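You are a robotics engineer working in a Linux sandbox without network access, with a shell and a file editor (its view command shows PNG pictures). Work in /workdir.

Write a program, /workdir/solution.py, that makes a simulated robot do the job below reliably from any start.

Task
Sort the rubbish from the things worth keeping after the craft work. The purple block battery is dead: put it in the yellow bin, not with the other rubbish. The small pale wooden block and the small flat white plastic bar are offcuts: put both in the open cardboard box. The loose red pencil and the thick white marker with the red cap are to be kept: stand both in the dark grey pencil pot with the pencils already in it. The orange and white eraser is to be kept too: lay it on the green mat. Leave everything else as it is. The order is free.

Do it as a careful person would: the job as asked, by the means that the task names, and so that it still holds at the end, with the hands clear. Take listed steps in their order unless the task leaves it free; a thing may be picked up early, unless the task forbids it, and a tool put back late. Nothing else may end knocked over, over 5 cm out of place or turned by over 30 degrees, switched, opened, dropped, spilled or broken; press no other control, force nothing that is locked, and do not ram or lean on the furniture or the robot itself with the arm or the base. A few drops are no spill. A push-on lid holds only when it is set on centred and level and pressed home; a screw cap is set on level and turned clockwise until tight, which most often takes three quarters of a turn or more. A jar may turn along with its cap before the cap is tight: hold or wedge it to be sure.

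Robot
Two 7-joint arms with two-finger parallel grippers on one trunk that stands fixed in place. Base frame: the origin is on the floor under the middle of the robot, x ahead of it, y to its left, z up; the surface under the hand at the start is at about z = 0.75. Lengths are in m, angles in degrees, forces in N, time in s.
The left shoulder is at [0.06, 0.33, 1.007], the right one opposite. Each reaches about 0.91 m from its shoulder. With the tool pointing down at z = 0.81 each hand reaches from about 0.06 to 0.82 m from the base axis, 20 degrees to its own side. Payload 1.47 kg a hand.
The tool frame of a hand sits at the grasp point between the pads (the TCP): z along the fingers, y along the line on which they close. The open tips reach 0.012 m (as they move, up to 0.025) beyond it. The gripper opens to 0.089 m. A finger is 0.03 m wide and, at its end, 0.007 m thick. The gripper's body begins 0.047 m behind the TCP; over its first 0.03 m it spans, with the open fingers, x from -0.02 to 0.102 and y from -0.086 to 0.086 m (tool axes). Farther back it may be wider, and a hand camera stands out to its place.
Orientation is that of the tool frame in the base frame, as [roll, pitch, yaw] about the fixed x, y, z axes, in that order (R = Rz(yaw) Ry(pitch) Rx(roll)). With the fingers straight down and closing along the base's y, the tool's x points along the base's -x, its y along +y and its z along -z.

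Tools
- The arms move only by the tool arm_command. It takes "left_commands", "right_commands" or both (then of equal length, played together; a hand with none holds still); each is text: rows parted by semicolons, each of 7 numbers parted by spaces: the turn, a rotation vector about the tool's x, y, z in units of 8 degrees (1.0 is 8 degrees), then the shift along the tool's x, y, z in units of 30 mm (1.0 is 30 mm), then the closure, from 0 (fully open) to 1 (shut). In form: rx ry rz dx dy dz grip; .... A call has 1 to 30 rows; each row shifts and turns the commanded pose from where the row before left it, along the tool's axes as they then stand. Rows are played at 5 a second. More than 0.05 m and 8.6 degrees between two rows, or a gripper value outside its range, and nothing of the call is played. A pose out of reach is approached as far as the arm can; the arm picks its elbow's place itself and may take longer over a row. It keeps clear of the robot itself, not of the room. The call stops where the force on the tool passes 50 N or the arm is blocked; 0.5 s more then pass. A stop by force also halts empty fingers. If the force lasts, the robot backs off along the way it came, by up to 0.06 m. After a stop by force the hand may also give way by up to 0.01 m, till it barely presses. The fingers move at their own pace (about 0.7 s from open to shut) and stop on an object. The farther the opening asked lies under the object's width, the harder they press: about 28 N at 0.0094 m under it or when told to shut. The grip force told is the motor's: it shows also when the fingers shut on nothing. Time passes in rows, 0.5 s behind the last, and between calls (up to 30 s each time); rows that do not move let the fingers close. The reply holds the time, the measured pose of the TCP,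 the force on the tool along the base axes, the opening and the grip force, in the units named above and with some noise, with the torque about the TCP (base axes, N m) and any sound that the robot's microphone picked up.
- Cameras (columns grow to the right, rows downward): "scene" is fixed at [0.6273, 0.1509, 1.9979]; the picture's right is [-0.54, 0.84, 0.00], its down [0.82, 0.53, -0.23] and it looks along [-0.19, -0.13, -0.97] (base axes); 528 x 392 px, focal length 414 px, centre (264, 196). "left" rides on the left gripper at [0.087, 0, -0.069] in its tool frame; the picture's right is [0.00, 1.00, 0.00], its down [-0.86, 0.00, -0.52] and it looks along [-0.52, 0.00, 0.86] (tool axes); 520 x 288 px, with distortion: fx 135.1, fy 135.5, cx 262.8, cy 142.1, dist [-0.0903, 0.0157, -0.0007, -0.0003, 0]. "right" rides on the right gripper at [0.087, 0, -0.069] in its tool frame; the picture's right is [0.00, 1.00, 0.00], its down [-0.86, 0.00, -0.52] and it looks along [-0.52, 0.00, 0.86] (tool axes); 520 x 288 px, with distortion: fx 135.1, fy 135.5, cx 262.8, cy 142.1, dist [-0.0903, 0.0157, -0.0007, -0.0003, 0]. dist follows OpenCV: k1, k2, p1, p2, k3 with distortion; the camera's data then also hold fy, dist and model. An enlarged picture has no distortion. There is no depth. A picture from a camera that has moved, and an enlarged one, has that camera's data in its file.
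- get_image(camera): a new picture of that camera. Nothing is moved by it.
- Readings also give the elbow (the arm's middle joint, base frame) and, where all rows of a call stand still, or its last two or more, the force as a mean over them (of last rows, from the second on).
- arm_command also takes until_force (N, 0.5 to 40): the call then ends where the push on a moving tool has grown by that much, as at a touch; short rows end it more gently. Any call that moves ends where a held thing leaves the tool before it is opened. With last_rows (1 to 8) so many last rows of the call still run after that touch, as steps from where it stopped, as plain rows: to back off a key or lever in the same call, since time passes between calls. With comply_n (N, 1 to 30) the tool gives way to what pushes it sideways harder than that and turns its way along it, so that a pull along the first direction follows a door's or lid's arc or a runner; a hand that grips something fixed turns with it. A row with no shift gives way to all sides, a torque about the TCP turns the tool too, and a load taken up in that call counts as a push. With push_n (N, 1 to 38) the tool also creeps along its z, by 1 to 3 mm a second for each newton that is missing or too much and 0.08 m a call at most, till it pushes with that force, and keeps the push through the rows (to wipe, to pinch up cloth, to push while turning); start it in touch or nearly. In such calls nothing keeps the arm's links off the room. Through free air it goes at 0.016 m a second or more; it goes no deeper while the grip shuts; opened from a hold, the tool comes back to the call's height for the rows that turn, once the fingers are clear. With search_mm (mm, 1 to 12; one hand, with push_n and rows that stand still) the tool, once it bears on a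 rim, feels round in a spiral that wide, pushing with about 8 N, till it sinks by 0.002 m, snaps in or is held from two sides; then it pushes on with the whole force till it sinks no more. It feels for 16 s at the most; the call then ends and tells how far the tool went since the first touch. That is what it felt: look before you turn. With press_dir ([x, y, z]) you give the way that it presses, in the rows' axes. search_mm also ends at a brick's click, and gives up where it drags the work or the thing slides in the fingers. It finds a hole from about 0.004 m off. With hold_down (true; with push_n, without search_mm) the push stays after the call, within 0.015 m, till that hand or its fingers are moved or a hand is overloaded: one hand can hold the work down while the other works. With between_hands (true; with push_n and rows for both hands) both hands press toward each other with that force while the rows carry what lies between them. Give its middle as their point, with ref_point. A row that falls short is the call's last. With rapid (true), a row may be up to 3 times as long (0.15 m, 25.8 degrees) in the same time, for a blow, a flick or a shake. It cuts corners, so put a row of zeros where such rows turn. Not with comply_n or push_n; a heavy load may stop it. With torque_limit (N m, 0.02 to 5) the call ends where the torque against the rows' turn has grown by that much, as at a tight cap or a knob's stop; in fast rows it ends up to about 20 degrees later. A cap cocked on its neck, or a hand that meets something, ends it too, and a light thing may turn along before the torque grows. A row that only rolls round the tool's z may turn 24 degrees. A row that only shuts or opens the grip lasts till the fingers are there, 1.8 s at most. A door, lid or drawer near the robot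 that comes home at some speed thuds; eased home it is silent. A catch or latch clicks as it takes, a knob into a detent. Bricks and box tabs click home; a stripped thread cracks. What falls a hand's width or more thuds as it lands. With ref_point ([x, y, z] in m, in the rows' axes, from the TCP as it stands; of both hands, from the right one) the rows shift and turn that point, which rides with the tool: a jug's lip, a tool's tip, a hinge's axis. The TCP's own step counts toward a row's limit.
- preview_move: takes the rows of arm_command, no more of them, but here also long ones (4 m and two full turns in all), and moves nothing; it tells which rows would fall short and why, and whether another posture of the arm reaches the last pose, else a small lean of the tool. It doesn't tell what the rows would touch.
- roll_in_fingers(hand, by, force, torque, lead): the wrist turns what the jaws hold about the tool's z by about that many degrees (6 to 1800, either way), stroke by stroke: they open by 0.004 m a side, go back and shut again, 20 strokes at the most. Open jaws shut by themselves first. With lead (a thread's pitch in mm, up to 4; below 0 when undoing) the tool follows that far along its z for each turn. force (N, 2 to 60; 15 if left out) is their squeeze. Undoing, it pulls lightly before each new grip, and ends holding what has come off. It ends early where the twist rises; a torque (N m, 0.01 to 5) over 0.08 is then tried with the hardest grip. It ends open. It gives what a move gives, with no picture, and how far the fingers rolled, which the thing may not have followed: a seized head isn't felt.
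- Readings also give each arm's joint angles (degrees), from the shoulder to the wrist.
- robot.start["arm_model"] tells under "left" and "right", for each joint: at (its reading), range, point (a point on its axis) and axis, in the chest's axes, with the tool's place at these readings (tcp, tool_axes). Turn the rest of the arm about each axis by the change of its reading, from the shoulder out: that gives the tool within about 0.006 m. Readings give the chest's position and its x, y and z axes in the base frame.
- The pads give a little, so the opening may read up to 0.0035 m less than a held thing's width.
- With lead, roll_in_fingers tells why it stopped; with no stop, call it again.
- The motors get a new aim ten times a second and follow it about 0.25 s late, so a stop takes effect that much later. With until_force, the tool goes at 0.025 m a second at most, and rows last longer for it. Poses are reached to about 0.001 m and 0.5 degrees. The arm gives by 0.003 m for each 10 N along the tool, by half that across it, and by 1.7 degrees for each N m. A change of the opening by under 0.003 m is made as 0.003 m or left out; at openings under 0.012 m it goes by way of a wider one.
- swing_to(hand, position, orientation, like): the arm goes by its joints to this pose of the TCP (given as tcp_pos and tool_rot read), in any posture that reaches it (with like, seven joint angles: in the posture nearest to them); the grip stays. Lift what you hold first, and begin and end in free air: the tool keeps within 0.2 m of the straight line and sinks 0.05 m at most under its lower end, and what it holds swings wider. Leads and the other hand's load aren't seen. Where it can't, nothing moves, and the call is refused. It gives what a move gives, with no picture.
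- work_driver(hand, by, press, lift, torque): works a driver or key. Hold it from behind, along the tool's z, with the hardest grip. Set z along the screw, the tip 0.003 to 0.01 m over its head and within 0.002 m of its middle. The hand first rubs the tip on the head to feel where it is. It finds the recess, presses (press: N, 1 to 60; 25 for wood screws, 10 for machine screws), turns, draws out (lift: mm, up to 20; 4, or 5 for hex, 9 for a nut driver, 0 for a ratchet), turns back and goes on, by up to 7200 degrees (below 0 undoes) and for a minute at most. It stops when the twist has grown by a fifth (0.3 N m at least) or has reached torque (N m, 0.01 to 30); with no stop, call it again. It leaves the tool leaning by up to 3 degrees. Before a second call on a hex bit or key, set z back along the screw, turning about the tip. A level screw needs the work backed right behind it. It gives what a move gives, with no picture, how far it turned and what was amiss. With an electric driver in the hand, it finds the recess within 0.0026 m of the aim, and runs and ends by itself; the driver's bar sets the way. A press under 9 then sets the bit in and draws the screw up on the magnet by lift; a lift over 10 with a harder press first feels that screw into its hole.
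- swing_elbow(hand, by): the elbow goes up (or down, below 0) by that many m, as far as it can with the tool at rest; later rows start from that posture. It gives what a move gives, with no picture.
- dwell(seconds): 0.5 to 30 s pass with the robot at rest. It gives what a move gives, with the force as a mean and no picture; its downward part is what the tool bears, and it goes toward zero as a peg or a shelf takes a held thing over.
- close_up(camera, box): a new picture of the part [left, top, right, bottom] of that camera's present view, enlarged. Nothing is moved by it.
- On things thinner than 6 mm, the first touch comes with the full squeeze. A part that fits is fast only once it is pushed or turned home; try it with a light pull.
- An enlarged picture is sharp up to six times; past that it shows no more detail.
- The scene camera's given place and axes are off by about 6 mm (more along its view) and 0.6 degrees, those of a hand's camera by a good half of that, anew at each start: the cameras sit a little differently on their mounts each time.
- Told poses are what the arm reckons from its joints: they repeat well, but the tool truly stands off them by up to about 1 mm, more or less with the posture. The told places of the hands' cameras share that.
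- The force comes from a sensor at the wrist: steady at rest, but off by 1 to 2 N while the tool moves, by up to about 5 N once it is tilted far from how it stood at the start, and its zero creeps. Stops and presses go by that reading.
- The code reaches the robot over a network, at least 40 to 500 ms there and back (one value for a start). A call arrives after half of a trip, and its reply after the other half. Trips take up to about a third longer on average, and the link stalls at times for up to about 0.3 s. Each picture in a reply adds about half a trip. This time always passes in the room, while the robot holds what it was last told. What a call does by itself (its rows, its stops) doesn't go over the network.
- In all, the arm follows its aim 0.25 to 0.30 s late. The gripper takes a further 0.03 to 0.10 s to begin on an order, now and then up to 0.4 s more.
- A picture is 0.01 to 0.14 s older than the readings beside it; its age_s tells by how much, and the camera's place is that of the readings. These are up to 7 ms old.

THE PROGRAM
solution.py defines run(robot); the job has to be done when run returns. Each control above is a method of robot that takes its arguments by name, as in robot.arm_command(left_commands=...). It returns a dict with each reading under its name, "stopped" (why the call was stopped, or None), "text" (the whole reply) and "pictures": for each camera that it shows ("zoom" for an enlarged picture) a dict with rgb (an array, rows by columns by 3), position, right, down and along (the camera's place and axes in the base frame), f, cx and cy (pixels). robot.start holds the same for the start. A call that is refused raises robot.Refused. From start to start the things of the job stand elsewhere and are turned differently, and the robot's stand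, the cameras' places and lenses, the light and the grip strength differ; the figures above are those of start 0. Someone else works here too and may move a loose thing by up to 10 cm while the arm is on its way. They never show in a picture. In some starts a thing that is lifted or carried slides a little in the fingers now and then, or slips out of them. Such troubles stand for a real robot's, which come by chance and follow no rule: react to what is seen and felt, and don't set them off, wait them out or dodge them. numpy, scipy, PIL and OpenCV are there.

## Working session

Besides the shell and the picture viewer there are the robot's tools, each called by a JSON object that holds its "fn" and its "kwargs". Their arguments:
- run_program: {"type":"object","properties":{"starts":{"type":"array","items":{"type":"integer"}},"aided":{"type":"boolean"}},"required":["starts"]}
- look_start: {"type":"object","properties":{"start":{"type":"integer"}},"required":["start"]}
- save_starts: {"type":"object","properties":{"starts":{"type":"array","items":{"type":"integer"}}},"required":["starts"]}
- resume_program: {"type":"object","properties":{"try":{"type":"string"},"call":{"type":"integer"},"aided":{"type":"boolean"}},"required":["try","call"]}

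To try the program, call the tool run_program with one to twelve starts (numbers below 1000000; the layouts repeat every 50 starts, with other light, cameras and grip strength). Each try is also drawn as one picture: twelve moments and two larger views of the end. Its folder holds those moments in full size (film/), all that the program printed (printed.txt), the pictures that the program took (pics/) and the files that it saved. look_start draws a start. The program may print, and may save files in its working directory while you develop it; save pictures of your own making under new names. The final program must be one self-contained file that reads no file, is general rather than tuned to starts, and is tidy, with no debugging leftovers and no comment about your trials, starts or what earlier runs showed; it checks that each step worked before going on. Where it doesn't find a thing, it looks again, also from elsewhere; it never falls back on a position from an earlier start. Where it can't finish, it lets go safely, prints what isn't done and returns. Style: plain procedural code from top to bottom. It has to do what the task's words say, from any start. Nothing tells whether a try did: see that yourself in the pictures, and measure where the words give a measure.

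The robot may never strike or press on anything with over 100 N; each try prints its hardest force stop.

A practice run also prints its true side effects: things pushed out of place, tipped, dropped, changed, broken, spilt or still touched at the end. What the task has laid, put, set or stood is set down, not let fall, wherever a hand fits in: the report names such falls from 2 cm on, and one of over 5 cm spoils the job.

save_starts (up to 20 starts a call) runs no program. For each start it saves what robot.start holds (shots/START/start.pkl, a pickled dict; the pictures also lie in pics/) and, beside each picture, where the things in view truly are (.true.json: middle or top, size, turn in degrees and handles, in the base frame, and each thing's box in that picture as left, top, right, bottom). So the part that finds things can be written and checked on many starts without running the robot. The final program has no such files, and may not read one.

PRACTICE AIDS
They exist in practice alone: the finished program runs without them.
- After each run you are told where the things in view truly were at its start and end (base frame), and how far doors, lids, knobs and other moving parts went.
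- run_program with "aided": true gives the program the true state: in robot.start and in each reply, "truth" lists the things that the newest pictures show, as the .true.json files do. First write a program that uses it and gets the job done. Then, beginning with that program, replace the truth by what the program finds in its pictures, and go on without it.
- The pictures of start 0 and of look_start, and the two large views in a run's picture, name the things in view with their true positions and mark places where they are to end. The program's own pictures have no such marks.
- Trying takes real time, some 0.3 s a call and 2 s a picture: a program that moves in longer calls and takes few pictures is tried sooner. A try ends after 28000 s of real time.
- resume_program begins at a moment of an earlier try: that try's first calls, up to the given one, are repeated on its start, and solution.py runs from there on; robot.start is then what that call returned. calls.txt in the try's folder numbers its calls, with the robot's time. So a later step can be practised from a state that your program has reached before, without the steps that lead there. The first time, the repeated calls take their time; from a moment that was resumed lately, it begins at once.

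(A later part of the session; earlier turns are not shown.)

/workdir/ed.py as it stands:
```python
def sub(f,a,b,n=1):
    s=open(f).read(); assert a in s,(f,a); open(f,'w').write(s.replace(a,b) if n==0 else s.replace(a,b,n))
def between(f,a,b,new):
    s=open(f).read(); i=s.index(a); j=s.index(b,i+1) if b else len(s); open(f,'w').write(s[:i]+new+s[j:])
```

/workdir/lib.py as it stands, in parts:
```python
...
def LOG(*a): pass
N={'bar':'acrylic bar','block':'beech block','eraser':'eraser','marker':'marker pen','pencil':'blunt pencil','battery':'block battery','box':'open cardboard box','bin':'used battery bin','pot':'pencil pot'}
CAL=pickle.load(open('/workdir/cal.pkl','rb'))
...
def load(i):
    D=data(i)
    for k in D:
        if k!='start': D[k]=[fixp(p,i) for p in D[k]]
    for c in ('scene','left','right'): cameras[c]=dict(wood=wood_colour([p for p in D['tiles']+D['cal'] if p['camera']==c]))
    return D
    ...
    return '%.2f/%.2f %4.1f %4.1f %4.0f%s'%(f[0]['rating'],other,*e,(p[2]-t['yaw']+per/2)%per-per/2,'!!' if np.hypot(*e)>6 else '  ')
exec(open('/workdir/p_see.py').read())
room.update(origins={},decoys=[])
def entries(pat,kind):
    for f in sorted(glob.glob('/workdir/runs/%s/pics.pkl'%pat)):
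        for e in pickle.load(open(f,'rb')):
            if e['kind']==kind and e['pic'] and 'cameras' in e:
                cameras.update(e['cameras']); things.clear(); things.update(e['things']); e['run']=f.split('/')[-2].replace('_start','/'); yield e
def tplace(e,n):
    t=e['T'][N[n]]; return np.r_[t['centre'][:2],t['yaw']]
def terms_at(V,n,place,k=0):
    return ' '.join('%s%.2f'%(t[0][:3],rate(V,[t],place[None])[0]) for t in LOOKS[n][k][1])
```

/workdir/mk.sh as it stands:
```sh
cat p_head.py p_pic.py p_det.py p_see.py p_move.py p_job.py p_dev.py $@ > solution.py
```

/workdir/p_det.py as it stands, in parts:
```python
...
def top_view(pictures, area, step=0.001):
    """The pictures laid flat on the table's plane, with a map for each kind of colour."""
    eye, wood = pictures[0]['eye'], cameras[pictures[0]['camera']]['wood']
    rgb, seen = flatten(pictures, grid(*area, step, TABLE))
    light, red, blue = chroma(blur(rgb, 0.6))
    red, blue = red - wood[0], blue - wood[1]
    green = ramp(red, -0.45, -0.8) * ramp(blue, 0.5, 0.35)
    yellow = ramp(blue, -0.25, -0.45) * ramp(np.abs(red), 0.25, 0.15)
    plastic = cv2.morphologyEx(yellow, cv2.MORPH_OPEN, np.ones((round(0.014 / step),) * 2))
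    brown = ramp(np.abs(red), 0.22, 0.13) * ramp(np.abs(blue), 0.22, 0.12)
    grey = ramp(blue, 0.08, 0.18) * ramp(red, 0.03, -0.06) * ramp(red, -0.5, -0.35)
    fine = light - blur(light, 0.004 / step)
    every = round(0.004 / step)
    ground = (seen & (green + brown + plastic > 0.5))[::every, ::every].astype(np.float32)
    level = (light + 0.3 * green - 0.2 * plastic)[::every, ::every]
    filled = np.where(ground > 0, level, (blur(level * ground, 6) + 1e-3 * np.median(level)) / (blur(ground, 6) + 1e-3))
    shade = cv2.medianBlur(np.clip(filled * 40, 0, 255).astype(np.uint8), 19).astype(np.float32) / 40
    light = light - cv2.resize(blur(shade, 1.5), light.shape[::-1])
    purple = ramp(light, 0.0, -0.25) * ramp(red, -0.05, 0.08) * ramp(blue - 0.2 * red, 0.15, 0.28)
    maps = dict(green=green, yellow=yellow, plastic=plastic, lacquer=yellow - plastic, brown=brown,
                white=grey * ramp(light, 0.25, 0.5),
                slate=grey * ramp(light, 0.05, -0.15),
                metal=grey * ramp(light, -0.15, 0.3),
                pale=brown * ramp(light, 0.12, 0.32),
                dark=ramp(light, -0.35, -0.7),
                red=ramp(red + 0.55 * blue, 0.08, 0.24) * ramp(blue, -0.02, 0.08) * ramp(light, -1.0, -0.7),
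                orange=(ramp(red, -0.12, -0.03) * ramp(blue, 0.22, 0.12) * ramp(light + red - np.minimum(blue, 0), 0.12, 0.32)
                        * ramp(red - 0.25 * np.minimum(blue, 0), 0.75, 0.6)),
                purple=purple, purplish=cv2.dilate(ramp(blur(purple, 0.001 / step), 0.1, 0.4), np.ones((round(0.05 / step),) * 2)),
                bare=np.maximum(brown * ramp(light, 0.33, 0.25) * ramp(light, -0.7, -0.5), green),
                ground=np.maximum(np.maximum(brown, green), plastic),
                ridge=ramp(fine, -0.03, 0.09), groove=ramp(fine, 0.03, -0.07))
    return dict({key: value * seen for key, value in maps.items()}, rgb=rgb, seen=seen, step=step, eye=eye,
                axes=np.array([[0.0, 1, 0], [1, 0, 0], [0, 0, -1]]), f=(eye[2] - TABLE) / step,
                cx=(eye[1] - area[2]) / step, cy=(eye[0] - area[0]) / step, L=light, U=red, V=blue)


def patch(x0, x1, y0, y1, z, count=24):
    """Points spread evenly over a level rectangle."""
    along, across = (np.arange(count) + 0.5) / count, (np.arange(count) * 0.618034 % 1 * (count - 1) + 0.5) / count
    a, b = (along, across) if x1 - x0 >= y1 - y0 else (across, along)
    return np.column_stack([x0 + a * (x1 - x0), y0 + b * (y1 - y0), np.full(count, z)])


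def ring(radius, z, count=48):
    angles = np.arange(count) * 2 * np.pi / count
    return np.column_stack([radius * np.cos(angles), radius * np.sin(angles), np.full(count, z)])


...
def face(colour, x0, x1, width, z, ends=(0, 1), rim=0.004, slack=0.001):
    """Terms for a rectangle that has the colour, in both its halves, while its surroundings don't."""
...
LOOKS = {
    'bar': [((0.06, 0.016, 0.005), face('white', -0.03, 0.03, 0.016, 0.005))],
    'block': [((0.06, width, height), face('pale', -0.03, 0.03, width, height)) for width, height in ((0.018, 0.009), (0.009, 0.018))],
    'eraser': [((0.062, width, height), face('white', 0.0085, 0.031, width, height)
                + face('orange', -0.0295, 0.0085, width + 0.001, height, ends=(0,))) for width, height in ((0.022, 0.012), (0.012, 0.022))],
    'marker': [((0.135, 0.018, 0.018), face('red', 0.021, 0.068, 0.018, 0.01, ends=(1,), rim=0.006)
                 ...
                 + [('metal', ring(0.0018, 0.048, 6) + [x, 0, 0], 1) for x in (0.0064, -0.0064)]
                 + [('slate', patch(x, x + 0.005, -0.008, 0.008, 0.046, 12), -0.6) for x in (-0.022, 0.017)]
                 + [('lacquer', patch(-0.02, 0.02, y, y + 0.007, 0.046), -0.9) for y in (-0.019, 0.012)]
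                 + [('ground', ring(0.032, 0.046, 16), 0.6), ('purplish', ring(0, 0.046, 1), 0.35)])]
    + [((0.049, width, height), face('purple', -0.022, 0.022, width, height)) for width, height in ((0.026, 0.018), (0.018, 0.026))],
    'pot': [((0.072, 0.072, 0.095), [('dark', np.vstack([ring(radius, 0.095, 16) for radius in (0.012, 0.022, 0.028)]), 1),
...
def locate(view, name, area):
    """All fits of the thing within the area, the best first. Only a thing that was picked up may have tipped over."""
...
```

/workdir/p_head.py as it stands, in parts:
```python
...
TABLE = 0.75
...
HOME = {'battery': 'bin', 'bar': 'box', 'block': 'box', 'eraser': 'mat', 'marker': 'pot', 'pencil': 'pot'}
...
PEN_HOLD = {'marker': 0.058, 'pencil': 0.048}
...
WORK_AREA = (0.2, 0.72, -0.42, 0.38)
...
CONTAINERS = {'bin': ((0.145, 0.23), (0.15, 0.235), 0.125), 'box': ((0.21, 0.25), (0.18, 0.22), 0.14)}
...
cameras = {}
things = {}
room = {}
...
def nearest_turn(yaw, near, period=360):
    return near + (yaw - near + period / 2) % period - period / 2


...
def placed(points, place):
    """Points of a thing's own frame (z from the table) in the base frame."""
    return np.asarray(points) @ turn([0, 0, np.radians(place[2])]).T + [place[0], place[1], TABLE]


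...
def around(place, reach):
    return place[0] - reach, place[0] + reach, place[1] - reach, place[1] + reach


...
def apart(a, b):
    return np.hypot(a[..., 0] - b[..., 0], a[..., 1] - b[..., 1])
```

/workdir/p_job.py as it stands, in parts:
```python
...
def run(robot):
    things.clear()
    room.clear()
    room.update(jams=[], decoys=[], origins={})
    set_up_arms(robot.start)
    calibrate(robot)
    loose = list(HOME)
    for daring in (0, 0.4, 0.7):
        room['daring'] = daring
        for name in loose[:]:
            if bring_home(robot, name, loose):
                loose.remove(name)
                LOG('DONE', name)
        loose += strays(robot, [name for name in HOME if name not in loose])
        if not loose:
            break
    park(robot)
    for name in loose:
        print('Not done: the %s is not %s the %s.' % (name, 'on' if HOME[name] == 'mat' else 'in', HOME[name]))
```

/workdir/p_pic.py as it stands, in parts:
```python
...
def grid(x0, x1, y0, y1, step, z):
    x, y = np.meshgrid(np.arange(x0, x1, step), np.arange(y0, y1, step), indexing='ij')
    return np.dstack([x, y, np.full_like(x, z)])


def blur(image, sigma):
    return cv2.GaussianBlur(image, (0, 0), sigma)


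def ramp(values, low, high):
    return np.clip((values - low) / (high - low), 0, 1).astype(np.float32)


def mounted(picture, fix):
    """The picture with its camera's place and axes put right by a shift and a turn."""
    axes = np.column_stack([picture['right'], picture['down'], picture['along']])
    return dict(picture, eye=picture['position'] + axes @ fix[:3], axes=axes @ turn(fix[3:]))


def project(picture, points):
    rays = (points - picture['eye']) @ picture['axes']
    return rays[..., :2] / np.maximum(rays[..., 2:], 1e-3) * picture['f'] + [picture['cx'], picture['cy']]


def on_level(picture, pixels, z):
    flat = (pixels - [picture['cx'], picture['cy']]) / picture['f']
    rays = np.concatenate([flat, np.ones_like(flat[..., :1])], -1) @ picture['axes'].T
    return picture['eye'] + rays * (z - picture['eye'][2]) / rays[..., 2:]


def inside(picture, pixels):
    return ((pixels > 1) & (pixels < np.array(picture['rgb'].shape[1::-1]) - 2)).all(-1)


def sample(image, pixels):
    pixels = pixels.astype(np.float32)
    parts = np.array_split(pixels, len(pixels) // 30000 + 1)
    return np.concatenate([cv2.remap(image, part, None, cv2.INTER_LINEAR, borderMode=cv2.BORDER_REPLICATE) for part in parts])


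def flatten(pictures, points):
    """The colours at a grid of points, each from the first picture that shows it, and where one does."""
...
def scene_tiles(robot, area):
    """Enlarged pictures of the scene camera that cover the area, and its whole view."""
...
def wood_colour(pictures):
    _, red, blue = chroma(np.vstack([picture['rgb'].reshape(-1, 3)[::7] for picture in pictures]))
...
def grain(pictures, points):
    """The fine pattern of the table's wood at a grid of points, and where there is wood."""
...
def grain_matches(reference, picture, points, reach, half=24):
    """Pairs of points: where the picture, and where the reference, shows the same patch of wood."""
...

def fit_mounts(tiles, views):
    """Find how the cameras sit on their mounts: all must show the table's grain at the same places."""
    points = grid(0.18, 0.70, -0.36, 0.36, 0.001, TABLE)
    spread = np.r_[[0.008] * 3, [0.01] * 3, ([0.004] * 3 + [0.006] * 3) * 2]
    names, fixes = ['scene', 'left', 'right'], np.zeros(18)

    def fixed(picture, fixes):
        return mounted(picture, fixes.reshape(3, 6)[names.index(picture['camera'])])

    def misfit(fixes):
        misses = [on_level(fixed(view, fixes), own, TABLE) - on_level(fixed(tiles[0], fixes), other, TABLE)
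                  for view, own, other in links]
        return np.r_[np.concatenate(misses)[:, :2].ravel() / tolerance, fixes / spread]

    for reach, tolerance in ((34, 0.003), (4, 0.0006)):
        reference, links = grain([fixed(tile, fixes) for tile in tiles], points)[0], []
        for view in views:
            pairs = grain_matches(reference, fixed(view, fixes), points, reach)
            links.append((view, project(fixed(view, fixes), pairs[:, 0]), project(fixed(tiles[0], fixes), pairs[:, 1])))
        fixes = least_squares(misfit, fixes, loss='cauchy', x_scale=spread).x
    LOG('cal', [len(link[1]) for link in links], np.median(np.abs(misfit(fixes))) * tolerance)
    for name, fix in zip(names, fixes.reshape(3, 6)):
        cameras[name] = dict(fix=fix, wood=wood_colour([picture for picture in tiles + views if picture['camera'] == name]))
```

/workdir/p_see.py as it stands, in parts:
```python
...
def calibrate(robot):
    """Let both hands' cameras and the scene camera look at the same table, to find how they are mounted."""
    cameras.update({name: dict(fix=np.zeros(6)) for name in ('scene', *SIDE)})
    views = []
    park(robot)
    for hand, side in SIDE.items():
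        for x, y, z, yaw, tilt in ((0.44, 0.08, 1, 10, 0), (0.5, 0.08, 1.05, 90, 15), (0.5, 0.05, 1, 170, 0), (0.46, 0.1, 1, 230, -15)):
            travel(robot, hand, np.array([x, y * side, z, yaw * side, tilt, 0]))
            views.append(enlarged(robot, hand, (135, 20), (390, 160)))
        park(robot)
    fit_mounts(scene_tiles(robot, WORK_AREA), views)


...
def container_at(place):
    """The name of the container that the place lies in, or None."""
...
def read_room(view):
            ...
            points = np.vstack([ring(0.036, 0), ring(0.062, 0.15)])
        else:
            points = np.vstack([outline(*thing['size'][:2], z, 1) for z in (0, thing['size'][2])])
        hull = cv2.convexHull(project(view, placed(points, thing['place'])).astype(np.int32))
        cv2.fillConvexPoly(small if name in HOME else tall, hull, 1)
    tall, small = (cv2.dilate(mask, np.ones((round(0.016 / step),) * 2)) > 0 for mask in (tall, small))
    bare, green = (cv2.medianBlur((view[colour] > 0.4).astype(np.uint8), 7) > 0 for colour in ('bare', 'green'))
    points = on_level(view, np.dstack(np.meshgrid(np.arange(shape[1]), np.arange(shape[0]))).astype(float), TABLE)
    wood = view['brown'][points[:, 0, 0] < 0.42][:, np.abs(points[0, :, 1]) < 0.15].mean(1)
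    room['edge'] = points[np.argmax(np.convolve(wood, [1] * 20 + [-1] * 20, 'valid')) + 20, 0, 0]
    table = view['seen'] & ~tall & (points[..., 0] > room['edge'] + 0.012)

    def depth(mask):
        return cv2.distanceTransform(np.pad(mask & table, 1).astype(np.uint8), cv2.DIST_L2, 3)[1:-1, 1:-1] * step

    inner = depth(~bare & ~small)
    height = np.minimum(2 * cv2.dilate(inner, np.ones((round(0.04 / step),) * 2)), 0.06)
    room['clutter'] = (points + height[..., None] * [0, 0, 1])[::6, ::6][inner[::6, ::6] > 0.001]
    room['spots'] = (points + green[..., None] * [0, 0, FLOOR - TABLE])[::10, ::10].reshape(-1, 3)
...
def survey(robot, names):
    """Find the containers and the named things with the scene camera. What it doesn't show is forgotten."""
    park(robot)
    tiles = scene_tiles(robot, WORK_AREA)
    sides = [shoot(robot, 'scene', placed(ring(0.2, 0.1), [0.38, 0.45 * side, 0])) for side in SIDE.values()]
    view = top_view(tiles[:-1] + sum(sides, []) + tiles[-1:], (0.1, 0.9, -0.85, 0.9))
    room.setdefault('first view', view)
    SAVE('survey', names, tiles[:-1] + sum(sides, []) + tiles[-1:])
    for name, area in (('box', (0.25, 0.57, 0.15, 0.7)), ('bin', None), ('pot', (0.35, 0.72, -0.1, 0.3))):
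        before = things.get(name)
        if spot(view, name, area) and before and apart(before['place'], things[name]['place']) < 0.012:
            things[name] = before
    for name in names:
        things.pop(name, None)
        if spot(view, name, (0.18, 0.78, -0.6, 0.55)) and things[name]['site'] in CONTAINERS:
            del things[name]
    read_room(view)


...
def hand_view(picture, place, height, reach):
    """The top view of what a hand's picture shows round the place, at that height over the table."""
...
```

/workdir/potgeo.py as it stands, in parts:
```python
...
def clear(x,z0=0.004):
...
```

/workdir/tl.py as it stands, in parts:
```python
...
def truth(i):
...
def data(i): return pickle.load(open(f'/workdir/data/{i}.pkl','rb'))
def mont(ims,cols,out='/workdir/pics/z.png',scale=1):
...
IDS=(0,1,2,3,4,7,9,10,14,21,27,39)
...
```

```bash
cd /workdir && for s in 16 18 22; do echo == $s; grep -E '# err|WRONG' runs/016_start$s/log.txt | awk '$1<70' | sed 's/   # err//; s/ \+/ /g' | cut -d' ' -f3- | tr '\n' '|'; echo; grep -E '(# err|WRONG).* hand' runs/016_start$s/log.txt | sed 's/   # err//; s/ \+/ /g' | head -14 | tr '\n' '|'; echo; done; cat t_cal.py | head -30; python - <<'E'
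import pickle,numpy as np
np.set_printoptions(precision=1,suppress=True,linewidth=200)
for s in (16,18,22):
    e=pickle.load(open(f'/workdir/runs/016_start{s}/pics.pkl','rb'))[0]
    print(s,[(c,v['fix']*1e3) for c,v in e['cameras'].items()])
E
```

```text
== 16
WRONG box scene 0.72 [ 9.2 9.4 -1. ]|bin scene 0.64 [-4.4 -2.1 -0.4]|pot scene 0.40 [ 2.2 -1.1 0. ]|battery scene 0.97 [ 1.8 2.3 -0.3]|WRONG bar scene 0.99 [ 6.6 -0.8 -1.6]|block scene 1.00 [-0.8 0.1 -1.7]|eraser scene 0.81 [-0.9 1.8 -2.1]|marker scene 0.67 [ 0.1 0.8 -1.6]|pencil scene 0.41 [ 1.6 3.4 -1.5]|
 115.1 battery hand 0.68 [ 1.5 1.1 -7.5]| 282.6 WRONG bar hand 1.00 [ 1.1 3.7 -1.5]| 287.5 WRONG bar hand 1.00 [ 1.4 3.5 -1.6]| 351.7 bar hand 1.00 [ 1.1 2.7 -1. ]| 356.6 bar hand 0.99 [ 0.9 2.8 -1.1]| 373.9 box hand 0.31 [-2.6 8.9 -1. ]| 384.6 bar hand 1.00 [ 0.5 0.5 -1.3]| 419.8 WRONG block hand 0.91 [ 3.8 0.7 -1.6]| 479.8 WRONG block hand 0.89 [ 2.2 3.3 -3.1]| 517.2 block hand 0.98 [-1.7 1.5 -1.3]| 544.0 eraser hand 0.90 [-0.4 0.6 -1.4]| 586.9 eraser hand 1.00 [ 0.2 2. -1.6]| 608.4 eraser hand 1.00 [ 1.9 0.5 -0.7]| 636.0 marker hand 0.51 [-0.5 0.2 -1.7]|
== 18
box scene 0.88 [-0. 3.2 0. ]|bin scene 0.65 [ 1.5 -1.3 0.1]|pot scene 0.46 [-0.4 -1. 0. ]|battery scene 0.91 [-0.4 -0.1 -1.9]|bar scene 1.00 [-0.3 0.3 -0.5]|block scene 1.00 [-0.5 -0.2 -0.5]|eraser scene 0.90 [-1. -0.6 0.6]|marker scene 0.74 [-1.9 -0.2 -1. ]|pencil scene 0.75 [-1. 0.5 0.1]|
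 130.3 battery hand 0.87 [-0.2 -0.7 2.8]| 283.1 bar hand 1.00 [-0.6 -1. -0.6]| 326.7 bar hand 0.91 [-1.9 -0.5 -0.5]| 336.6 bar hand 0.98 [-1.4 -1.9 -0.6]| 351.0 box hand 0.80 [1.9 2.1 0. ]| 362.4 bar hand 1.00 [-1.5 -1.4 -0.9]| 390.5 block hand 0.97 [-0.8 -0.7 -1.4]| 446.9 block hand 1.00 [-1.1 0.2 -1.1]| 466.9 box hand 0.47 [0.9 1.5 0. ]| 477.9 WRONG block hand 0.98 [-3.2 -1. -0.8]| 506.4 eraser hand 0.97 [-0.6 -0.3 0.5]| 558.0 eraser hand 0.91 [-0.7 -0.3 -0.3]| 583.1 eraser hand 1.00 [ 0.2 -0.8 -0.2]| 604.3 WRONG marker hand 0.45 [-2.8 -2. -1. ]|
== 22
box scene 0.60 [1.9 1.9 0. ]|bin scene 0.66 [ 1.1 -2.6 -0.9]|pot scene 0.42 [-1. -0.2 0. ]|battery scene 0.39 [-0.9 -1. 6.1]|bar scene 0.99 [-1.3 1.7 -0.4]|block scene 0.94 [-1.1 0.1 1.5]|eraser scene 0.89 [ 0.5 -0.4 0.1]|marker scene 0.61 [ 1.1 -2. 0.1]|pencil scene 0.37 [ 0.4 0.2 -1.1]|
 128.2 WRONG battery hand 0.44 [ 6.1 4.3 -75.1]| 141.7 WRONG battery hand 0.44 [ 6. 4.2 -75.5]| 186.8 WRONG battery hand 0.47 [ 6.4 3.8 -75.4]| 199.8 WRONG battery hand 0.43 [ 6.4 4.2 -73.4]| 250.1 WRONG battery hand 0.47 [ 6.5 3.9 -75.3]| 265.1 WRONG battery hand 0.43 [ 6.7 4. -76.8]| 311.2 WRONG battery hand 0.48 [ 5.9 4.3 -75. ]| 323.6 WRONG battery hand 0.42 [ 6.1 4.5 -74.5]| 370.2 WRONG battery hand 0.45 [ 6.2 4.3 -76.3]| 382.4 WRONG battery hand 0.44 [ 6.3 4.4 -76. ]| 429.1 WRONG battery hand 0.48 [ 6.1 4.3 -75.7]| 442.1 WRONG battery hand 0.44 [ 6.2 4.8 -74.1]| 491.6 WRONG battery hand 0.45 [ 6.4 3.8 -75.3]| 505.4 WRONG battery hand 0.45 [ 6.3 4.3 -73.6]|
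from vis import *; from tl import *; import time,sys
np.set_printoptions(precision=1,suppress=True,linewidth=170)
out={}
for i in (0,1,2,3,4,7,9,10,14,21,27,39):
    D=data(i); t=time.time(); x=calibrate(D['tiles'],D['cal'],log=i in (0,2,4)); out[i]=x
    print(i,round(time.time()-t,1),x*1e3)
pickle.dump(out,open('cal.pkl','wb'))
16 [('scene', array([-3. , -5.6, -6.8,  1.2,  0.9, 14.3])), ('left', array([ 3.6, -0.8, -2.7,  7. , -6.7, 10.6])), ('right', array([ 2.8, -2.3, -0.3, -4.8, -6.9,  7.1]))]
18 [('scene', array([ 1.3, -2.3, -3.2, -6.6,  8.5,  1.7])), ('left', array([ 0.1, -0.1, -2.7,  2.4,  4.5, -4.6])), ('right', array([ 1.6, -1.8, -3.4, -1.7, -1.2,  6.2]))]
22 [('scene', array([ 6.5, -8.4, -1.5,  2.6, -2.1,  8.6])), ('left', array([-1.7, -0.4, -4.9,  0. , -0.3, -5.5])), ('right', array([-0.3,  0.6, -1.3,  4.9, -1.5,  1.6]))]
```

```bash
cd /workdir && cat t_d1.py t_h.py; python - <<'E'
from tl import *
for i in (0,9,39):
    D=data(i); print({k:len(v) for k,v in D.items()}); print([ (p.get('cam'),p.get('camera'),p['rgb'].shape) for p in D['cal']][:2], [k for k in D['cal'][0]])
E
ls runs; du -sh runs
```

```text
from lib import *
names=sys.argv[1:] or list(N); tm={n:0 for n in names}; print('  ',*[n.ljust(26) for n in names])
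for i in IDS:
    D=load(i); T=truth(i); t0=time.time()
    V=top_view(D['tiles']+D['s used battery bin']+D['s open cardboard box']+D['whole'],(0.1,0.95,-0.85,0.9)); tv=time.time()-t0
    s='%2d'%i
    for n in names:
        t0=time.time()
        area={'box':(0.22,0.6,0.1,0.72)}.get(n,(0.18,0.8,-0.48,0.45))
        s+=' '+rep(n,locate(V,n,area),T[N[n]]); tm[n]+=time.time()-t0
    print(s)
print({n:round(t/12,1) for n,t in tm.items()},tv)
import pickle; from tl import *; from vis import *
H=pickle.load(open('runs/006_start0/hand.pkl','rb'))
x=pickle.load(open('cal.pkl','rb'))[0]
ims=[]
for k in (1,3,4):
    t,R,p=H[k]; p=mount(p,x[:6])
    a,z=np.meshgrid(np.arange(-0.09,0.12,0.0004),np.arange(-0.14,0.04,0.0004))
    ax=R[:,1] if abs(R[2,1])<0.5 else R[:,0]
    G=t+a[...,None]*ax+z[...,None]*R[:,2]
    im=sample(p['rgb'],project(p,G)).astype(float); im=255*(im/255)**0.55
    for v in np.arange(-0.08,0.12,0.02): im[::4,int((v+0.09)/0.0004)]=(255,0,0) if abs(v)>1e-6 else (0,255,0)
    for v in np.arange(-0.12,0.04,0.02): im[int((v+0.14)/0.0004),::4]=(255,0,0) if abs(v)>1e-6 else (0,255,0)
    ims.append(im)
mont(ims,3)
{'start': 24, 'cal': 8, 'block battery': 1, 'marker pen': 1, 'eraser': 1, 'used battery bin': 1, 'pot': 3, 'blunt pencil': 1, 'beech block': 1, 'acrylic bar': 1, 'open cardboard box': 1, 'whole': 1, 'tiles': 4, 's used battery bin': 1, 's open cardboard box': 1}
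[('right', None, (289, 520, 3)), ('right', None, (289, 520, 3))] ['position', 'right', 'down', 'along', 'f', 'cx', 'cy', 'age_s', 'rgb', 'cam', 'truth', 'T', 'tcp', 'R']
{'start': 24, 'cal': 8, 'block battery': 1, 'marker pen': 1, 'eraser': 1, 'used battery bin': 1, 'pot': 3, 'blunt pencil': 1, 'beech block': 1, 'open cardboard box': 1, 'whole': 1, 'tiles': 6, 's used battery bin': 1, 's open cardboard box': 1}
[('right', None, (289, 520, 3)), ('right', None, (289, 520, 3))] ['position', 'right', 'down', 'along', 'f', 'cx', 'cy', 'age_s', 'rgb', 'cam', 'truth', 'T', 'tcp', 'R']
{'start': 24, 'cal': 8, 'block battery': 1, 'marker pen': 1, 'eraser': 1, 'used battery bin': 1, 'pot': 3, 'blunt pencil': 1, 'beech block': 1, 'acrylic bar': 1, 'open cardboard box': 1, 'whole': 1, 'tiles': 4, 's used battery bin': 1, 's open cardboard box': 1}
[('right', None, (289, 520, 3)), ('right', None, (289, 520, 3))] ['position', 'right', 'down', 'along', 'f', 'cx', 'cy', 'age_s', 'rgb', 'cam', 'truth', 'T', 'tcp', 'R']
003_start0
004_start0
005_start0
006_start0
007_start0
007_start1
007_start2
007_start3
008_start10
008_start14
008_start21
008_start27
008_start39
008_start4
008_start7
008_start9
009_start0
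009_start1
009_start2
009_start3
010_start0
010_start1
010_start2
010_start3
011_start0
011_start1
011_start2
011_start3
011_start4
011_start5
012_start5
013_start5
014_start6
014_start8
015_start11
015_start12
015_start13
015_start5
016_start16
016_start18
016_start22
2.2G	runs
```

```bash
cd /workdir && cat > t_c2.py <<'E'
from lib import *
def fit2(tiles, views, sway, tol2):
    points = grid(0.18, 0.70, -0.36, 0.36, 0.001, TABLE)
    spread = np.r_[[0.008] * 3, [0.01] * 3, ([0.004] * 3 + [0.006] * 3) * 2, ([sway] * 3 + [sway*2] * 3) * len(views)]
    names, fixes = ['scene', 'left', 'right'], np.zeros(len(spread))
    def fixed(k, fixes):
        f=fixes.reshape(-1,6)
        return mounted(views[k], f[names.index(views[k]['camera'])]+f[3+k])
    def misfit(fixes):
        misses = [on_level(fixed(k, fixes), own, TABLE) - on_level(mounted(tiles[0], fixes[:6]), other, TABLE) for k, own, other in links]
        m=np.concatenate(misses)[:, :2].ravel() / tolerance
        return np.r_[np.sign(m)*np.sqrt(np.log1p(m*m)), fixes / spread]
    for reach, tolerance in ((34, 0.003), (4, tol2)):
        reference, links = grain([mounted(tile, fixes[:6]) for tile in tiles], points)[0], []
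        for k in range(len(views)):
            pairs = grain_matches(reference, fixed(k, fixes), points, reach)
            links.append((k, project(fixed(k, fixes), pairs[:, 0]), project(mounted(tiles[0], fixes[:6]), pairs[:, 1])))
        fixes = least_squares(misfit, fixes, x_scale=spread).x
    return fixes[:18]
def evaluate(i):
    D=load(i); T=truth(i); es=[];eh=[]
    V=top_view(D['tiles'],(0.15,0.75,-0.42,0.42))
    for n in ('bar','block','eraser','battery','pot'):
        t=T[N[n]]; p=np.r_[t['centre'][:2],t['yaw']]
        f=locate(V,n,around(p,0.035))
        if f and apart(f[0]['place'],p)<0.012: es.append(np.r_[(f[0]['place']-p)[:2]*1e3, nearest_turn(f[0]['place'][2]-p[2],0,180) if n in('bar','block','eraser') else np.nan])
        for pic in D.get(N[n] if n!='pot' else 'pot',[]):
            H=hand_view(pic,p,LOOKS[n][0][0][2],0.07); f=locate(H,n,around(p,0.035))
            if f and apart(f[0]['place'],p)<0.008: eh.append(np.r_[(f[0]['place']-p)[:2]*1e3, nearest_turn(f[0]['place'][2]-p[2],0,180) if n in('bar','block','eraser') else np.nan])
    return np.array(es),np.array(eh)
for sway,tol in eval(sys.argv[1]):
    S=[];H=[];t0=time.time()
    for i in IDS:
        if sway:
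            D=data(i); z=np.zeros(6)
            CAL[i]=fit2([dict(p,camera=p['cam']) for p in D['tiles']],[dict(p,camera=p['cam']) for p in D['cal']],sway,tol)
        s,h=evaluate(i); S.append(s);H.append(h)
    r=lambda A:np.array([np.sqrt((a[:,:2]**2).sum(1).mean()) for a in A])
    print(sway,tol,'scene',r(S).round(1),r(S).mean().round(2),'hand',r(H).round(1),r(H).mean().round(2),'yaw',np.array([np.nanmean(np.r_[s[:,2],h[:,2]]) for s,h in zip(S,H)]).round(1),int(time.time()-t0),flush=True)
E
(python t_c2.py '[(0,0),(0.0003,0.0006)]' > /tmp/a.txt 2>&1 & python t_c2.py '[(0.0007,0.0006),(0.0015,0.0006)]' > /tmp/b.txt 2>&1; wait); cat /tmp/a.txt /tmp/b.txt
```

```text
0 0 scene [3.  1.2 2.  2.  0.9 1.1 2.2 1.6 0.9 0.7 1.8 2.2] 1.65 hand [1.7 1.  2.7 2.  1.9 1.8 2.1 1.2 0.8 1.7 2.  0.8] 1.65 yaw [-0.4 -0.1 -0.8 -0.7 -0.2 -0.5 -0.7 -0.1 -0.5 -0.3 -0.1  0.1] 8
0.0003 0.0006 scene [1.7 1.2 1.1 2.2 1.  1.  1.1 1.3 0.8 1.1 1.3 1.1] 1.24 hand [1.9 1.3 2.  2.1 1.9 1.6 1.5 1.6 1.  1.8 2.1 1.5] 1.69 yaw [-0.5 -0.3 -0.4 -0.7 -0.1 -0.4 -0.4 -0.2 -0.6 -0.4 -0.4 -0.3] 87
0.0007 0.0006 scene [1.4 1.5 0.9 1.9 1.5 1.  1.3 1.6 0.7 1.2 1.1 1.1] 1.26 hand [2.1 1.6 2.  2.3 2.1 1.6 1.4 1.8 1.2 1.8 2.2 1.8] 1.83 yaw [-0.6 -0.3 -0.3 -0.7 -0.  -0.3 -0.3 -0.3 -0.6 -0.4 -0.5 -0.4] 87
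0.0015 0.0006 scene [1.4 1.9 1.3 1.8 2.1 1.2 2.4 1.8 1.1 1.6 1.1 1.5] 1.6 hand [2.3 1.9 2.1 2.3 2.5 1.6 1.9 2.  1.4 1.9 2.3 2. ] 2.02 yaw [-0.5 -0.3 -0.3 -0.7 -0.1 -0.4 -0.3 -0.3 -0.5 -0.4 -0.6 -0.5] 52
```

```bash
cd /workdir && python - <<'E'
from ed import *
between('p_pic.py','def fit_mounts','@@END@@','') if False else None
s=open('p_pic.py').read()
i=s.index('def fit_mounts')
s=s[:i]+'''def fit_mounts(tiles, views):
    """Find how the cameras sit on their mounts: all must show the table's grain at the same places.

    Each view also has a small fix of its own, for what the arm's true pose is off its reading.
    """
    points, names = grid(0.18, 0.70, -0.36, 0.36, 0.001, TABLE), ['scene', 'left', 'right']
    spread = np.repeat([[0.008, 0.01]] + [[0.004, 0.006]] * 2 + [[0.0004, 0.0008]] * len(views), 3, 1).ravel()

    def fixed(k, fixes):
        rows = fixes.reshape(-1, 6)
        return mounted(views[k], rows[names.index(views[k]['camera'])] + rows[3 + k])

    def misfit(fixes):
        misses = np.concatenate([on_level(fixed(k, fixes), own, TABLE) - on_level(mounted(tiles[0], fixes[:6]), other, TABLE)
                                 for k, (own, other) in enumerate(links)])[:, :2].ravel() / tolerance
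        return np.r_[np.sign(misses) * np.sqrt(np.log1p(misses ** 2)), fixes / spread]

    fixes = np.zeros(len(spread))
    for reach, tolerance in ((34, 0.003), (4, 0.0006)):
        reference, links = grain([mounted(tile, fixes[:6]) for tile in tiles], points)[0], []
        for k in range(len(views)):
            pairs = grain_matches(reference, fixed(k, fixes), points, reach)
            links.append((project(fixed(k, fixes), pairs[:, 0]), project(mounted(tiles[0], fixes[:6]), pairs[:, 1])))
        fixes = least_squares(misfit, fixes, x_scale=spread).x
    LOG('cal', [len(link[1]) for link in links], np.median(np.abs(misfit(fixes))) * tolerance)
    for name, fix in zip(names, fixes.reshape(-1, 6)):
        cameras[name] = dict(fix=fix, wood=wood_colour([picture for picture in tiles + views if picture['camera'] == name]))


'''
open('p_pic.py','w').write(s)
E
cat > t_x.py <<'E'
from lib import *
out=[]
for run in ('016_start16','016_start18','015_start5','015_start11'):
  k=0
  for e in entries(run,'search' if '016' in run else 'look'):
    n=e['name']
    if n=='battery' and container_at(tplace(e,n)) and k<1:
        k+=1; p=tplace(e,n); V=hand_view(e['pic'][0],p,0.02,0.07); print(e['run'],e['t'],p,e['T'][N[n]]['centre'])
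        out+= [V['rgb'].astype(np.uint8),np.clip(V['L']*100+160,0,255),np.clip(V['U']*150+128,0,255),np.clip(V['V']*120+160,0,255),V['purple']*255,V['slate']*255]
        c=project(V,placed([0,0,0.018],p)).astype(int); print(' LUV',[V[m][c[1]-8:c[1]+8,c[0]-8:c[0]+8].mean().round(2) for m in 'LUV'],[np.median(V[m]).round(2) for m in 'LUV'])
out=[cv2.resize(o,(210,210)) for o in out]
mont(out,6)
E
python t_x.py
```

```text
016/16 156.4 [ 0.369 -0.41  54.   ] [0.369, -0.41, 0.767]
 LUV [np.float32(0.44), np.float32(0.31), np.float32(0.58)] [np.float32(0.2), np.float32(0.0), np.float32(-0.54)]
016/18 171.6 [  0.379  -0.244 170.   ] [0.379, -0.244, 0.763]
 LUV [np.float32(0.67), np.float32(0.0), np.float32(0.35)] [np.float32(0.21), np.float32(-0.01), np.float32(-0.5)]
015/5 133.6 [   0.378   -0.314 -126.   ] [0.378, -0.314, 0.778]
 LUV [np.float32(-0.21), np.float32(-0.17), np.float32(0.24)] [np.float32(0.19), np.float32(-0.02), np.float32(-0.49)]
015/11 125.9 [  0.334  -0.466 167.   ] [0.334, -0.466, 0.778]
 LUV [np.float32(0.1), np.float32(-0.13), np.float32(0.16)] [np.float32(0.25), np.float32(-0.02), np.float32(-0.32)]
```

View /workdir/pics/z.png

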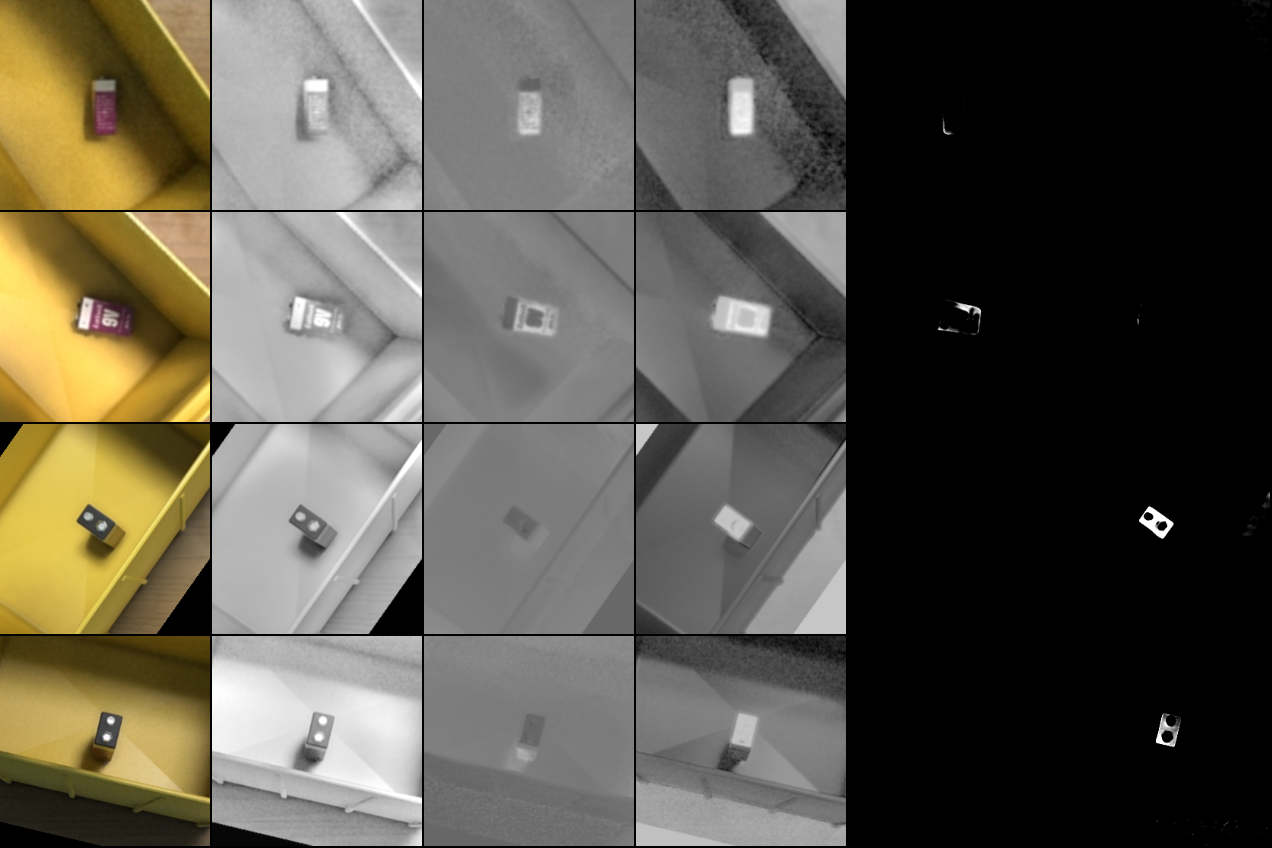

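```bash
cd /workdir && python - <<'E'
from ed import *
sub('p_det.py',"""    rgb, seen = flatten(pictures, grid(*area, step, TABLE))
""","""    points = grid(*area, step, TABLE)
    rgb, seen = flatten(pictures, points)
    beyond = points[..., 0] < room['edge']
""")
sub('p_det.py',"""    light = light - cv2.resize(blur(shade, 1.5), light.shape[::-1])
    purple = ramp(light, 0.0, -0.25) * ramp(red, -0.05, 0.08) * ramp(blue - 0.2 * red, 0.15, 0.28)
""","""    broad = cv2.morphologyEx(np.where(brown > 0.3, blur(light, 0.001 / step), 9), cv2.MORPH_OPEN, np.ones((round(0.028 / step),) * 2))
    narrow, light = light - broad, light - cv2.resize(blur(shade, 1.5), light.shape[::-1])
    purple = ramp(red, -0.05, 0.08) * ramp(blue - 0.2 * red - 0.2 * ramp(light, -0.25, 0), 0.15, 0.28)
    slate = grey * ramp(light, 0.05, -0.15)
""")
sub('p_det.py',"""                slate=grey * ramp(light, 0.05, -0.15),
""","""                slate=slate, stray_slate=slate * ~beyond,
                cool=ramp(blue, 0.08, 0.18) * (1 - green) * ~beyond,
""")
sub('p_det.py',"pale=brown * ramp(light, 0.12, 0.32),","pale=brown * np.maximum(ramp(light, 0.12, 0.32), ramp(narrow, 0.15, 0.3) * ramp(light, -0.35, -0.15)),")
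sub('p_det.py',"ground=np.maximum(np.maximum(brown, green), plastic),","ground=np.maximum.reduce([brown, green, plastic, beyond]),")
sub('p_det.py',"[('slate', patch(x, x + 0.005,","[('stray_slate', patch(x, x + 0.005,")
sub('p_det.py',"""face('purple', -0.022, 0.022, width, height)) for""","""face('cool', -0.023, 0.023, width, height) + [('purple', patch(-0.015, 0.015, -0.008, 0.008, height), 0.85)])
       for""")
sub('p_see.py',"""    fit_mounts(scene_tiles(robot, WORK_AREA), views)
""","""    tiles = scene_tiles(robot, WORK_AREA)
    fit_mounts(tiles, views)
    wood = top_view([mounted(tile, cameras['scene']['fix']) for tile in tiles], (0.1, 0.42, -0.15, 0.15))['brown'].mean(1)
    room['edge'] = 0.12 + 0.001 * np.argmax(np.convolve(wood, [1] * 20 + [-1] * 20, 'valid'))
""")
sub('p_see.py',"""    wood = view['brown'][points[:, 0, 0] < 0.42][:, np.abs(points[0, :, 1]) < 0.15].mean(1)
    room['edge'] = points[np.argmax(np.convolve(wood, [1] * 20 + [-1] * 20, 'valid')) + 20, 0, 0]
""","")
sub('p_job.py',"room.update(jams=[], decoys=[], origins={})","room.update(jams=[], decoys=[], origins={}, edge=0)")
sub('lib.py',"room.update(origins={},decoys=[])","room.update(origins={},decoys=[],edge=0)")
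E
cat > t_all.py <<'E'
# t_all.py names [-v] : true / best false ratings over every saved view
from lib import *
import os
from multiprocessing import Pool
names=[a for a in sys.argv[1:] if a in N]; pat=([a for a in sys.argv[1:] if a[0]=='0']+['*'])[0]
def judge(V,n,t,area,tag,res,moved):
    p=np.r_[t['centre'][:2],t['yaw']]
    room['origins']={n:p} if moved else {}
    f=locate(V,n,area); tol=0.013 if n in CONTAINERS else 0.0085
    per=1e-6 if n=='pot' else 360 if n in PEN_HOLD else 180
    lying=n=='battery' and t['centre'][2]<0.772
    ok=lambda g: apart(g['place'],p)<tol and (lying or abs(nearest_turn(g['place'][2]-p[2],0,per))<20)
    good=[g for g in f if ok(g)]; near=[g for g in f if not ok(g) and apart(g['place'],p)<0.03]; far=[g for g in f if apart(g['place'],p)>=0.03 and not (g['place'][0]<room['edge'])]
    k=[k for k,l in enumerate(LOOKS.get(n,[])) if good and l[0]==good[0]['size']]
    res.append(dict(n=n,tag=tag,site=container_at(p) if n in HOME else None,true=good[0]['rating'] if good else 0,near=near[0]['rating'] if near else 0,far=far[0]['rating'] if far else 0,farp=far[0]['place'] if far else None,
        err=apart(good[0]['place'],p) if good else 0,lying=lying,terms=terms_at(V,n,good[0]['place'] if good else p,k[0] if k else 0) if n in LOOKS else ''))
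def job(src):
    res=[]
    if isinstance(src,int):
        D=load(src); T=truth(src); room['edge']=T['pencil pot']['centre'][0]-0.27; things.clear()
        V=top_view(D['tiles']+D['s used battery bin']+D['s open cardboard box']+D['whole'],(0.1,0.9,-0.85,0.9))
        for n in names:
            judge(V,n,T[N[n]],{'box':(0.25,0.57,0.15,0.7),'pot':(0.35,0.72,-0.1,0.3)}.get(n,(0.18,0.78,-0.6,0.55)),'S d%d'%src,res,False)
            for pic in D.get(N[n],[]) if n in HOME else []:
                t=T[N[n]]; p=np.r_[t['centre'][:2],0]; r=LOOKS[n][0][0][0]/2+0.045
                judge(hand_view(pic,p,LOOKS[n][0][0][2],r),n,t,around(p,r/2),'H d%d'%src,res,False)
        return res
    last={}; first=None
    for e in pickle.load(open(src,'rb')):
        if not e['pic'] or 'cameras' not in e or 'pencil pot' not in e['T']: continue
        first=first or e['T']
        cameras.update(e['cameras']); things.clear(); things.update(e['things']); room['edge']=first['pencil pot']['centre'][0]-0.27
        tag=src.split('/')[-2].replace('_start','/')+'@%d'%e['t']; V=None
        for n in names:
            t=e['T'].get(N[n])
            if not t or (n in HOME and t['centre'][2]>0.785): continue
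            p=np.r_[t['centre'][:2],0]; key=(n,e['kind']); moved=N[n] in first and apart(p,np.array(first[N[n]]['centre']))>0.01
            if e['kind']=='survey':
                if (key in last and apart(last[key],p)<0.005) or (n in HOME and container_at(p)): continue
                last[key]=p; V=V or top_view(e['pic'],(0.1,0.9,-0.85,0.9))
                judge(V,n,t,{'box':(0.25,0.57,0.15,0.7),'pot':(0.35,0.72,-0.1,0.3)}.get(n,(0.18,0.78,-0.6,0.55)),'S '+tag,res,moved)
            elif e['kind'] in('look','search') and e['name']==n:
                if key in last and apart(last[key],p)<0.005 and n in HOME: continue
                pic=e['pic'][0]; size=LOOKS[n][0][0] if n in LOOKS else (0,0,CONTAINERS[n][2]); r={'box':0.2,'bin':0.2,'pot':0.12}.get(n) or size[0]/2+0.045
                if not inside(pic,project(pic,placed(ring(0.03,size[2],8),p))).all() or (e['kind']=='search' and apart(pic['eye'],p)>0.15): continue
                last[key]=p
                if n in HOME and (container_at(p) or p[0]>room['edge']+0.34): pic=dict(pic,eye=pic['eye']-[0,0,0.003])
                judge(hand_view(pic,p,size[2],r),n,t,around(p,r/2),'H '+tag,res,moved)
    return res
R=sum(Pool(2).map(job,(list(IDS) if pat=='*' else [])+sorted(glob.glob('/workdir/runs/%s/pics.pkl'%pat)),1),[])
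for n in names:
    for cam in 'SH':
        for site in (None,'bin','box'):
            r=[x for x in R if x['n']==n and x['tag'][0]==cam and x['site']==site]
            if not r: continue
            far=max(r,key=lambda x:x['far'])
            print(n,cam,site or '',len(r),'true',np.sort([x['true'] for x in r])[:6].round(2),'far',np.sort([x['far'] for x in r])[::-1][:4].round(2),far['tag'],far['farp'],'err %.1f'%(1e3*max(x['err'] for x in r)))
            if '-v' in sys.argv:
                for x in sorted(r,key=lambda x:x['true'])[:2]+[x for x in r if x['near']>0.85*x['true'] and x['near']>0.1][:3]: print('    ',x['tag'],'%.2f near %.2f'%(x['true'],x['near']),'lying'*int(x['lying']),x['terms'])
E
time python t_all.py battery block pencil -v
```

```text
battery S  21 true [0.65 0.8  0.81 0.85 0.88 0.9 ] far [0.32 0.28 0.24 0.  ] S d27 [  0.779   0.397 103.803] err 3.7
     S d21 0.65 near 0.00  sla1.00 met1.00 met1.00 str1.00 str1.00 lac1.00 lac1.00 gro1.00 pur0.65
     S d2 0.80 near 0.00  sla0.95 met1.00 met1.00 str1.00 str1.00 lac1.00 lac1.00 gro1.00 pur0.84
battery H  22 true [0.56 0.65 0.68 0.84 0.85 0.85] far [0 0 0 0] H d0 None err 1.8
     H 015/5@111 0.56 near 0.24  sla0.96 met0.66 met0.84 str1.00 str1.00 lac1.00 lac1.00 gro1.00 pur1.00
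     H 016/16@115 0.65 near 0.20  sla0.92 met0.83 met0.83 str1.00 str1.00 lac1.00 lac1.00 gro1.00 pur1.00
battery H bin 9 true [0.1  0.13 0.16 0.18 0.24 0.35] far [0 0 0 0] H 014/6@129 None err 2.1
     H 015/13@146 0.10 near 0.03  sla0.26 met1.00 met0.99 str1.00 str1.00 lac0.94 lac0.99 gro0.63 pur0.65
     H 014/6@129 0.13 near 0.04  sla0.41 met1.00 met1.00 str1.00 str1.00 lac0.72 lac1.00 gro0.70 pur0.65
block S  23 true [0.88 0.89 0.9  0.91 0.93 0.96] far [0.57 0.57 0.56 0.55] S d3 [ 0.58   0.327 74.437] err 2.7
     S 016/22@64 0.88 near 0.00  pal1.00 pal1.00 pal1.00 pal0.98 pal1.00 pal0.90
     S d0 0.89 near 0.00  pal1.00 pal1.00 pal1.00 pal1.00 pal1.00 pal0.89
block H  21 true [0.72 0.9  0.95 0.95 0.96 0.96] far [0.4  0.28 0.25 0.24] H 016/22@733 [ 0.453  0.047 41.312] err 4.2
     H 016/22@733 0.72 near 0.45  pal1.00 pal0.71 pal1.00 pal1.00 pal1.00 pal1.00
     H 016/22@819 0.90 near 0.20  pal1.00 pal1.00 pal0.99 pal0.98 pal0.97 pal0.96
block H box 8 true [0.66 0.89 0.95 0.97 0.97 0.98] far [0.23 0.21 0.   0.  ] H 015/12@235 [  0.348   0.195 115.973] err 3.0
     H 015/12@235 0.66 near 0.25  pal1.00 pal1.00 pal0.92 pal0.81 pal0.90 pal0.97
     H 015/13@260 0.89 near 0.26  pal1.00 pal1.00 pal1.00 pal0.95 pal0.93 pal1.00
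pencil S  28 true [0.37 0.4  0.41 0.48 0.5  0.57] far [0.2  0.18 0.18 0.16] S 015/13@64 [ 0.368  0.102 49.977] err 3.7
     S 016/22@64 0.37 near 0.33  red0.85 red0.66 red1.00 red0.86 red1.00 red0.88 gro0.99 gro0.99 rid0.98 gro0.92
     S 014/6@59 0.40 near 0.25  red0.71 red0.71 red0.98 red0.95 red0.95 red0.94 gro1.00 gro1.00 rid0.98 gro0.98
     S 015/12@63 0.72 near 0.65  red0.99 red0.99 red0.98 red0.95 red1.00 red0.89 gro1.00 gro1.00 rid1.00 gro0.91
     S 016/16@63 0.41 near 0.40  red0.79 red0.70 red0.99 red0.91 red0.96 red0.89 gro1.00 gro0.98 rid1.00 gro0.99
     S 016/22@64 0.37 near 0.33  red0.85 red0.66 red1.00 red0.86 red1.00 red0.88 gro0.99 gro0.99 rid0.98 gro0.92
pencil H  26 true [0.38 0.41 0.42 0.47 0.49 0.5 ] far [0.19 0.18 0.18 0.16] H 015/13@499 [ 0.366  0.099 40.687] err 2.9
     H d0 0.38 near 0.24  red1.00 red1.00 red0.99 red0.96 red0.71 red0.68 gro0.99 gro0.95 rid1.00 gro0.88
     H 016/18@779 0.41 near 0.28  red0.98 red1.00 red0.99 red0.97 red0.91 red0.64 gro1.00 gro0.96 rid1.00 gro0.76
     H d3 0.49 near 0.48  red1.00 red0.91 red1.00 red0.99 red1.00 red0.92 gro0.94 gro0.99 rid1.00 gro0.64
     H 015/12@490 0.60 near 0.69  red1.00 red0.98 red1.00 red1.00 red1.00 red1.00 gro1.00 gro1.00 rid0.99 gro0.63
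     H 015/5@455 0.58 near 0.63  red1.00 red1.00 red0.99 red0.98 red0.83 red0.84 gro0.94 gro0.98 rid1.00 gro0.94
real	0m34.322s
user	0m59.961s
sys	0m5.987s
```

```bash
cd /workdir && cat > t_x.py <<'E'
from lib import *
def strip(V,p,z,hl=0.085,hw=0.014,st=0.0004):
    g=grid(-hl,hl,-hw,hw,st,z).transpose(1,0,2); return sample(V['rgb'],project(V,placed(g,p)))
out=[]
want={'015/12':(63,490),'016/16':(63,),'016/22':(64,),'015/5':(455,),'016/18':(69,779),'014/6':(59,),'015/13':(64,499)}
for kind in ('survey','look'):
  for e in entries('01[456]*',kind):
    if int(e['t']) in want.get(e['run'],()):
        p=tplace(e,'pencil'); V=top_view(e['pic'],around(p,0.12),0.0005); im=strip(V,p,0.004); out.append(255*(im/255)**0.7)
        for m in ('red',): out.append(sample(V[m],project(V,placed(grid(-.085,.085,-.014,.014,.0004,.004).transpose(1,0,2),p)))*255)
        out.append(np.clip(sample(V['L'],project(V,placed(grid(-.085,.085,-.014,.014,.0004,.004).transpose(1,0,2),p)))*200+128,0,255))
D=load(3); V=top_view(D['tiles']+D['s open cardboard box']+D['whole'],(0.1,0.9,-0.85,0.9))
g=placed(grid(-.085,.085,-.014,.014,.0004,.009).transpose(1,0,2)*[1.5,1.5,1],[0.58,0.327,74]); out+=[sample(V['rgb'],project(V,g)),sample(V['pale'],project(V,g))*255]
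mont(out,3)
E
python t_x.py
```

```text
(no output)
```

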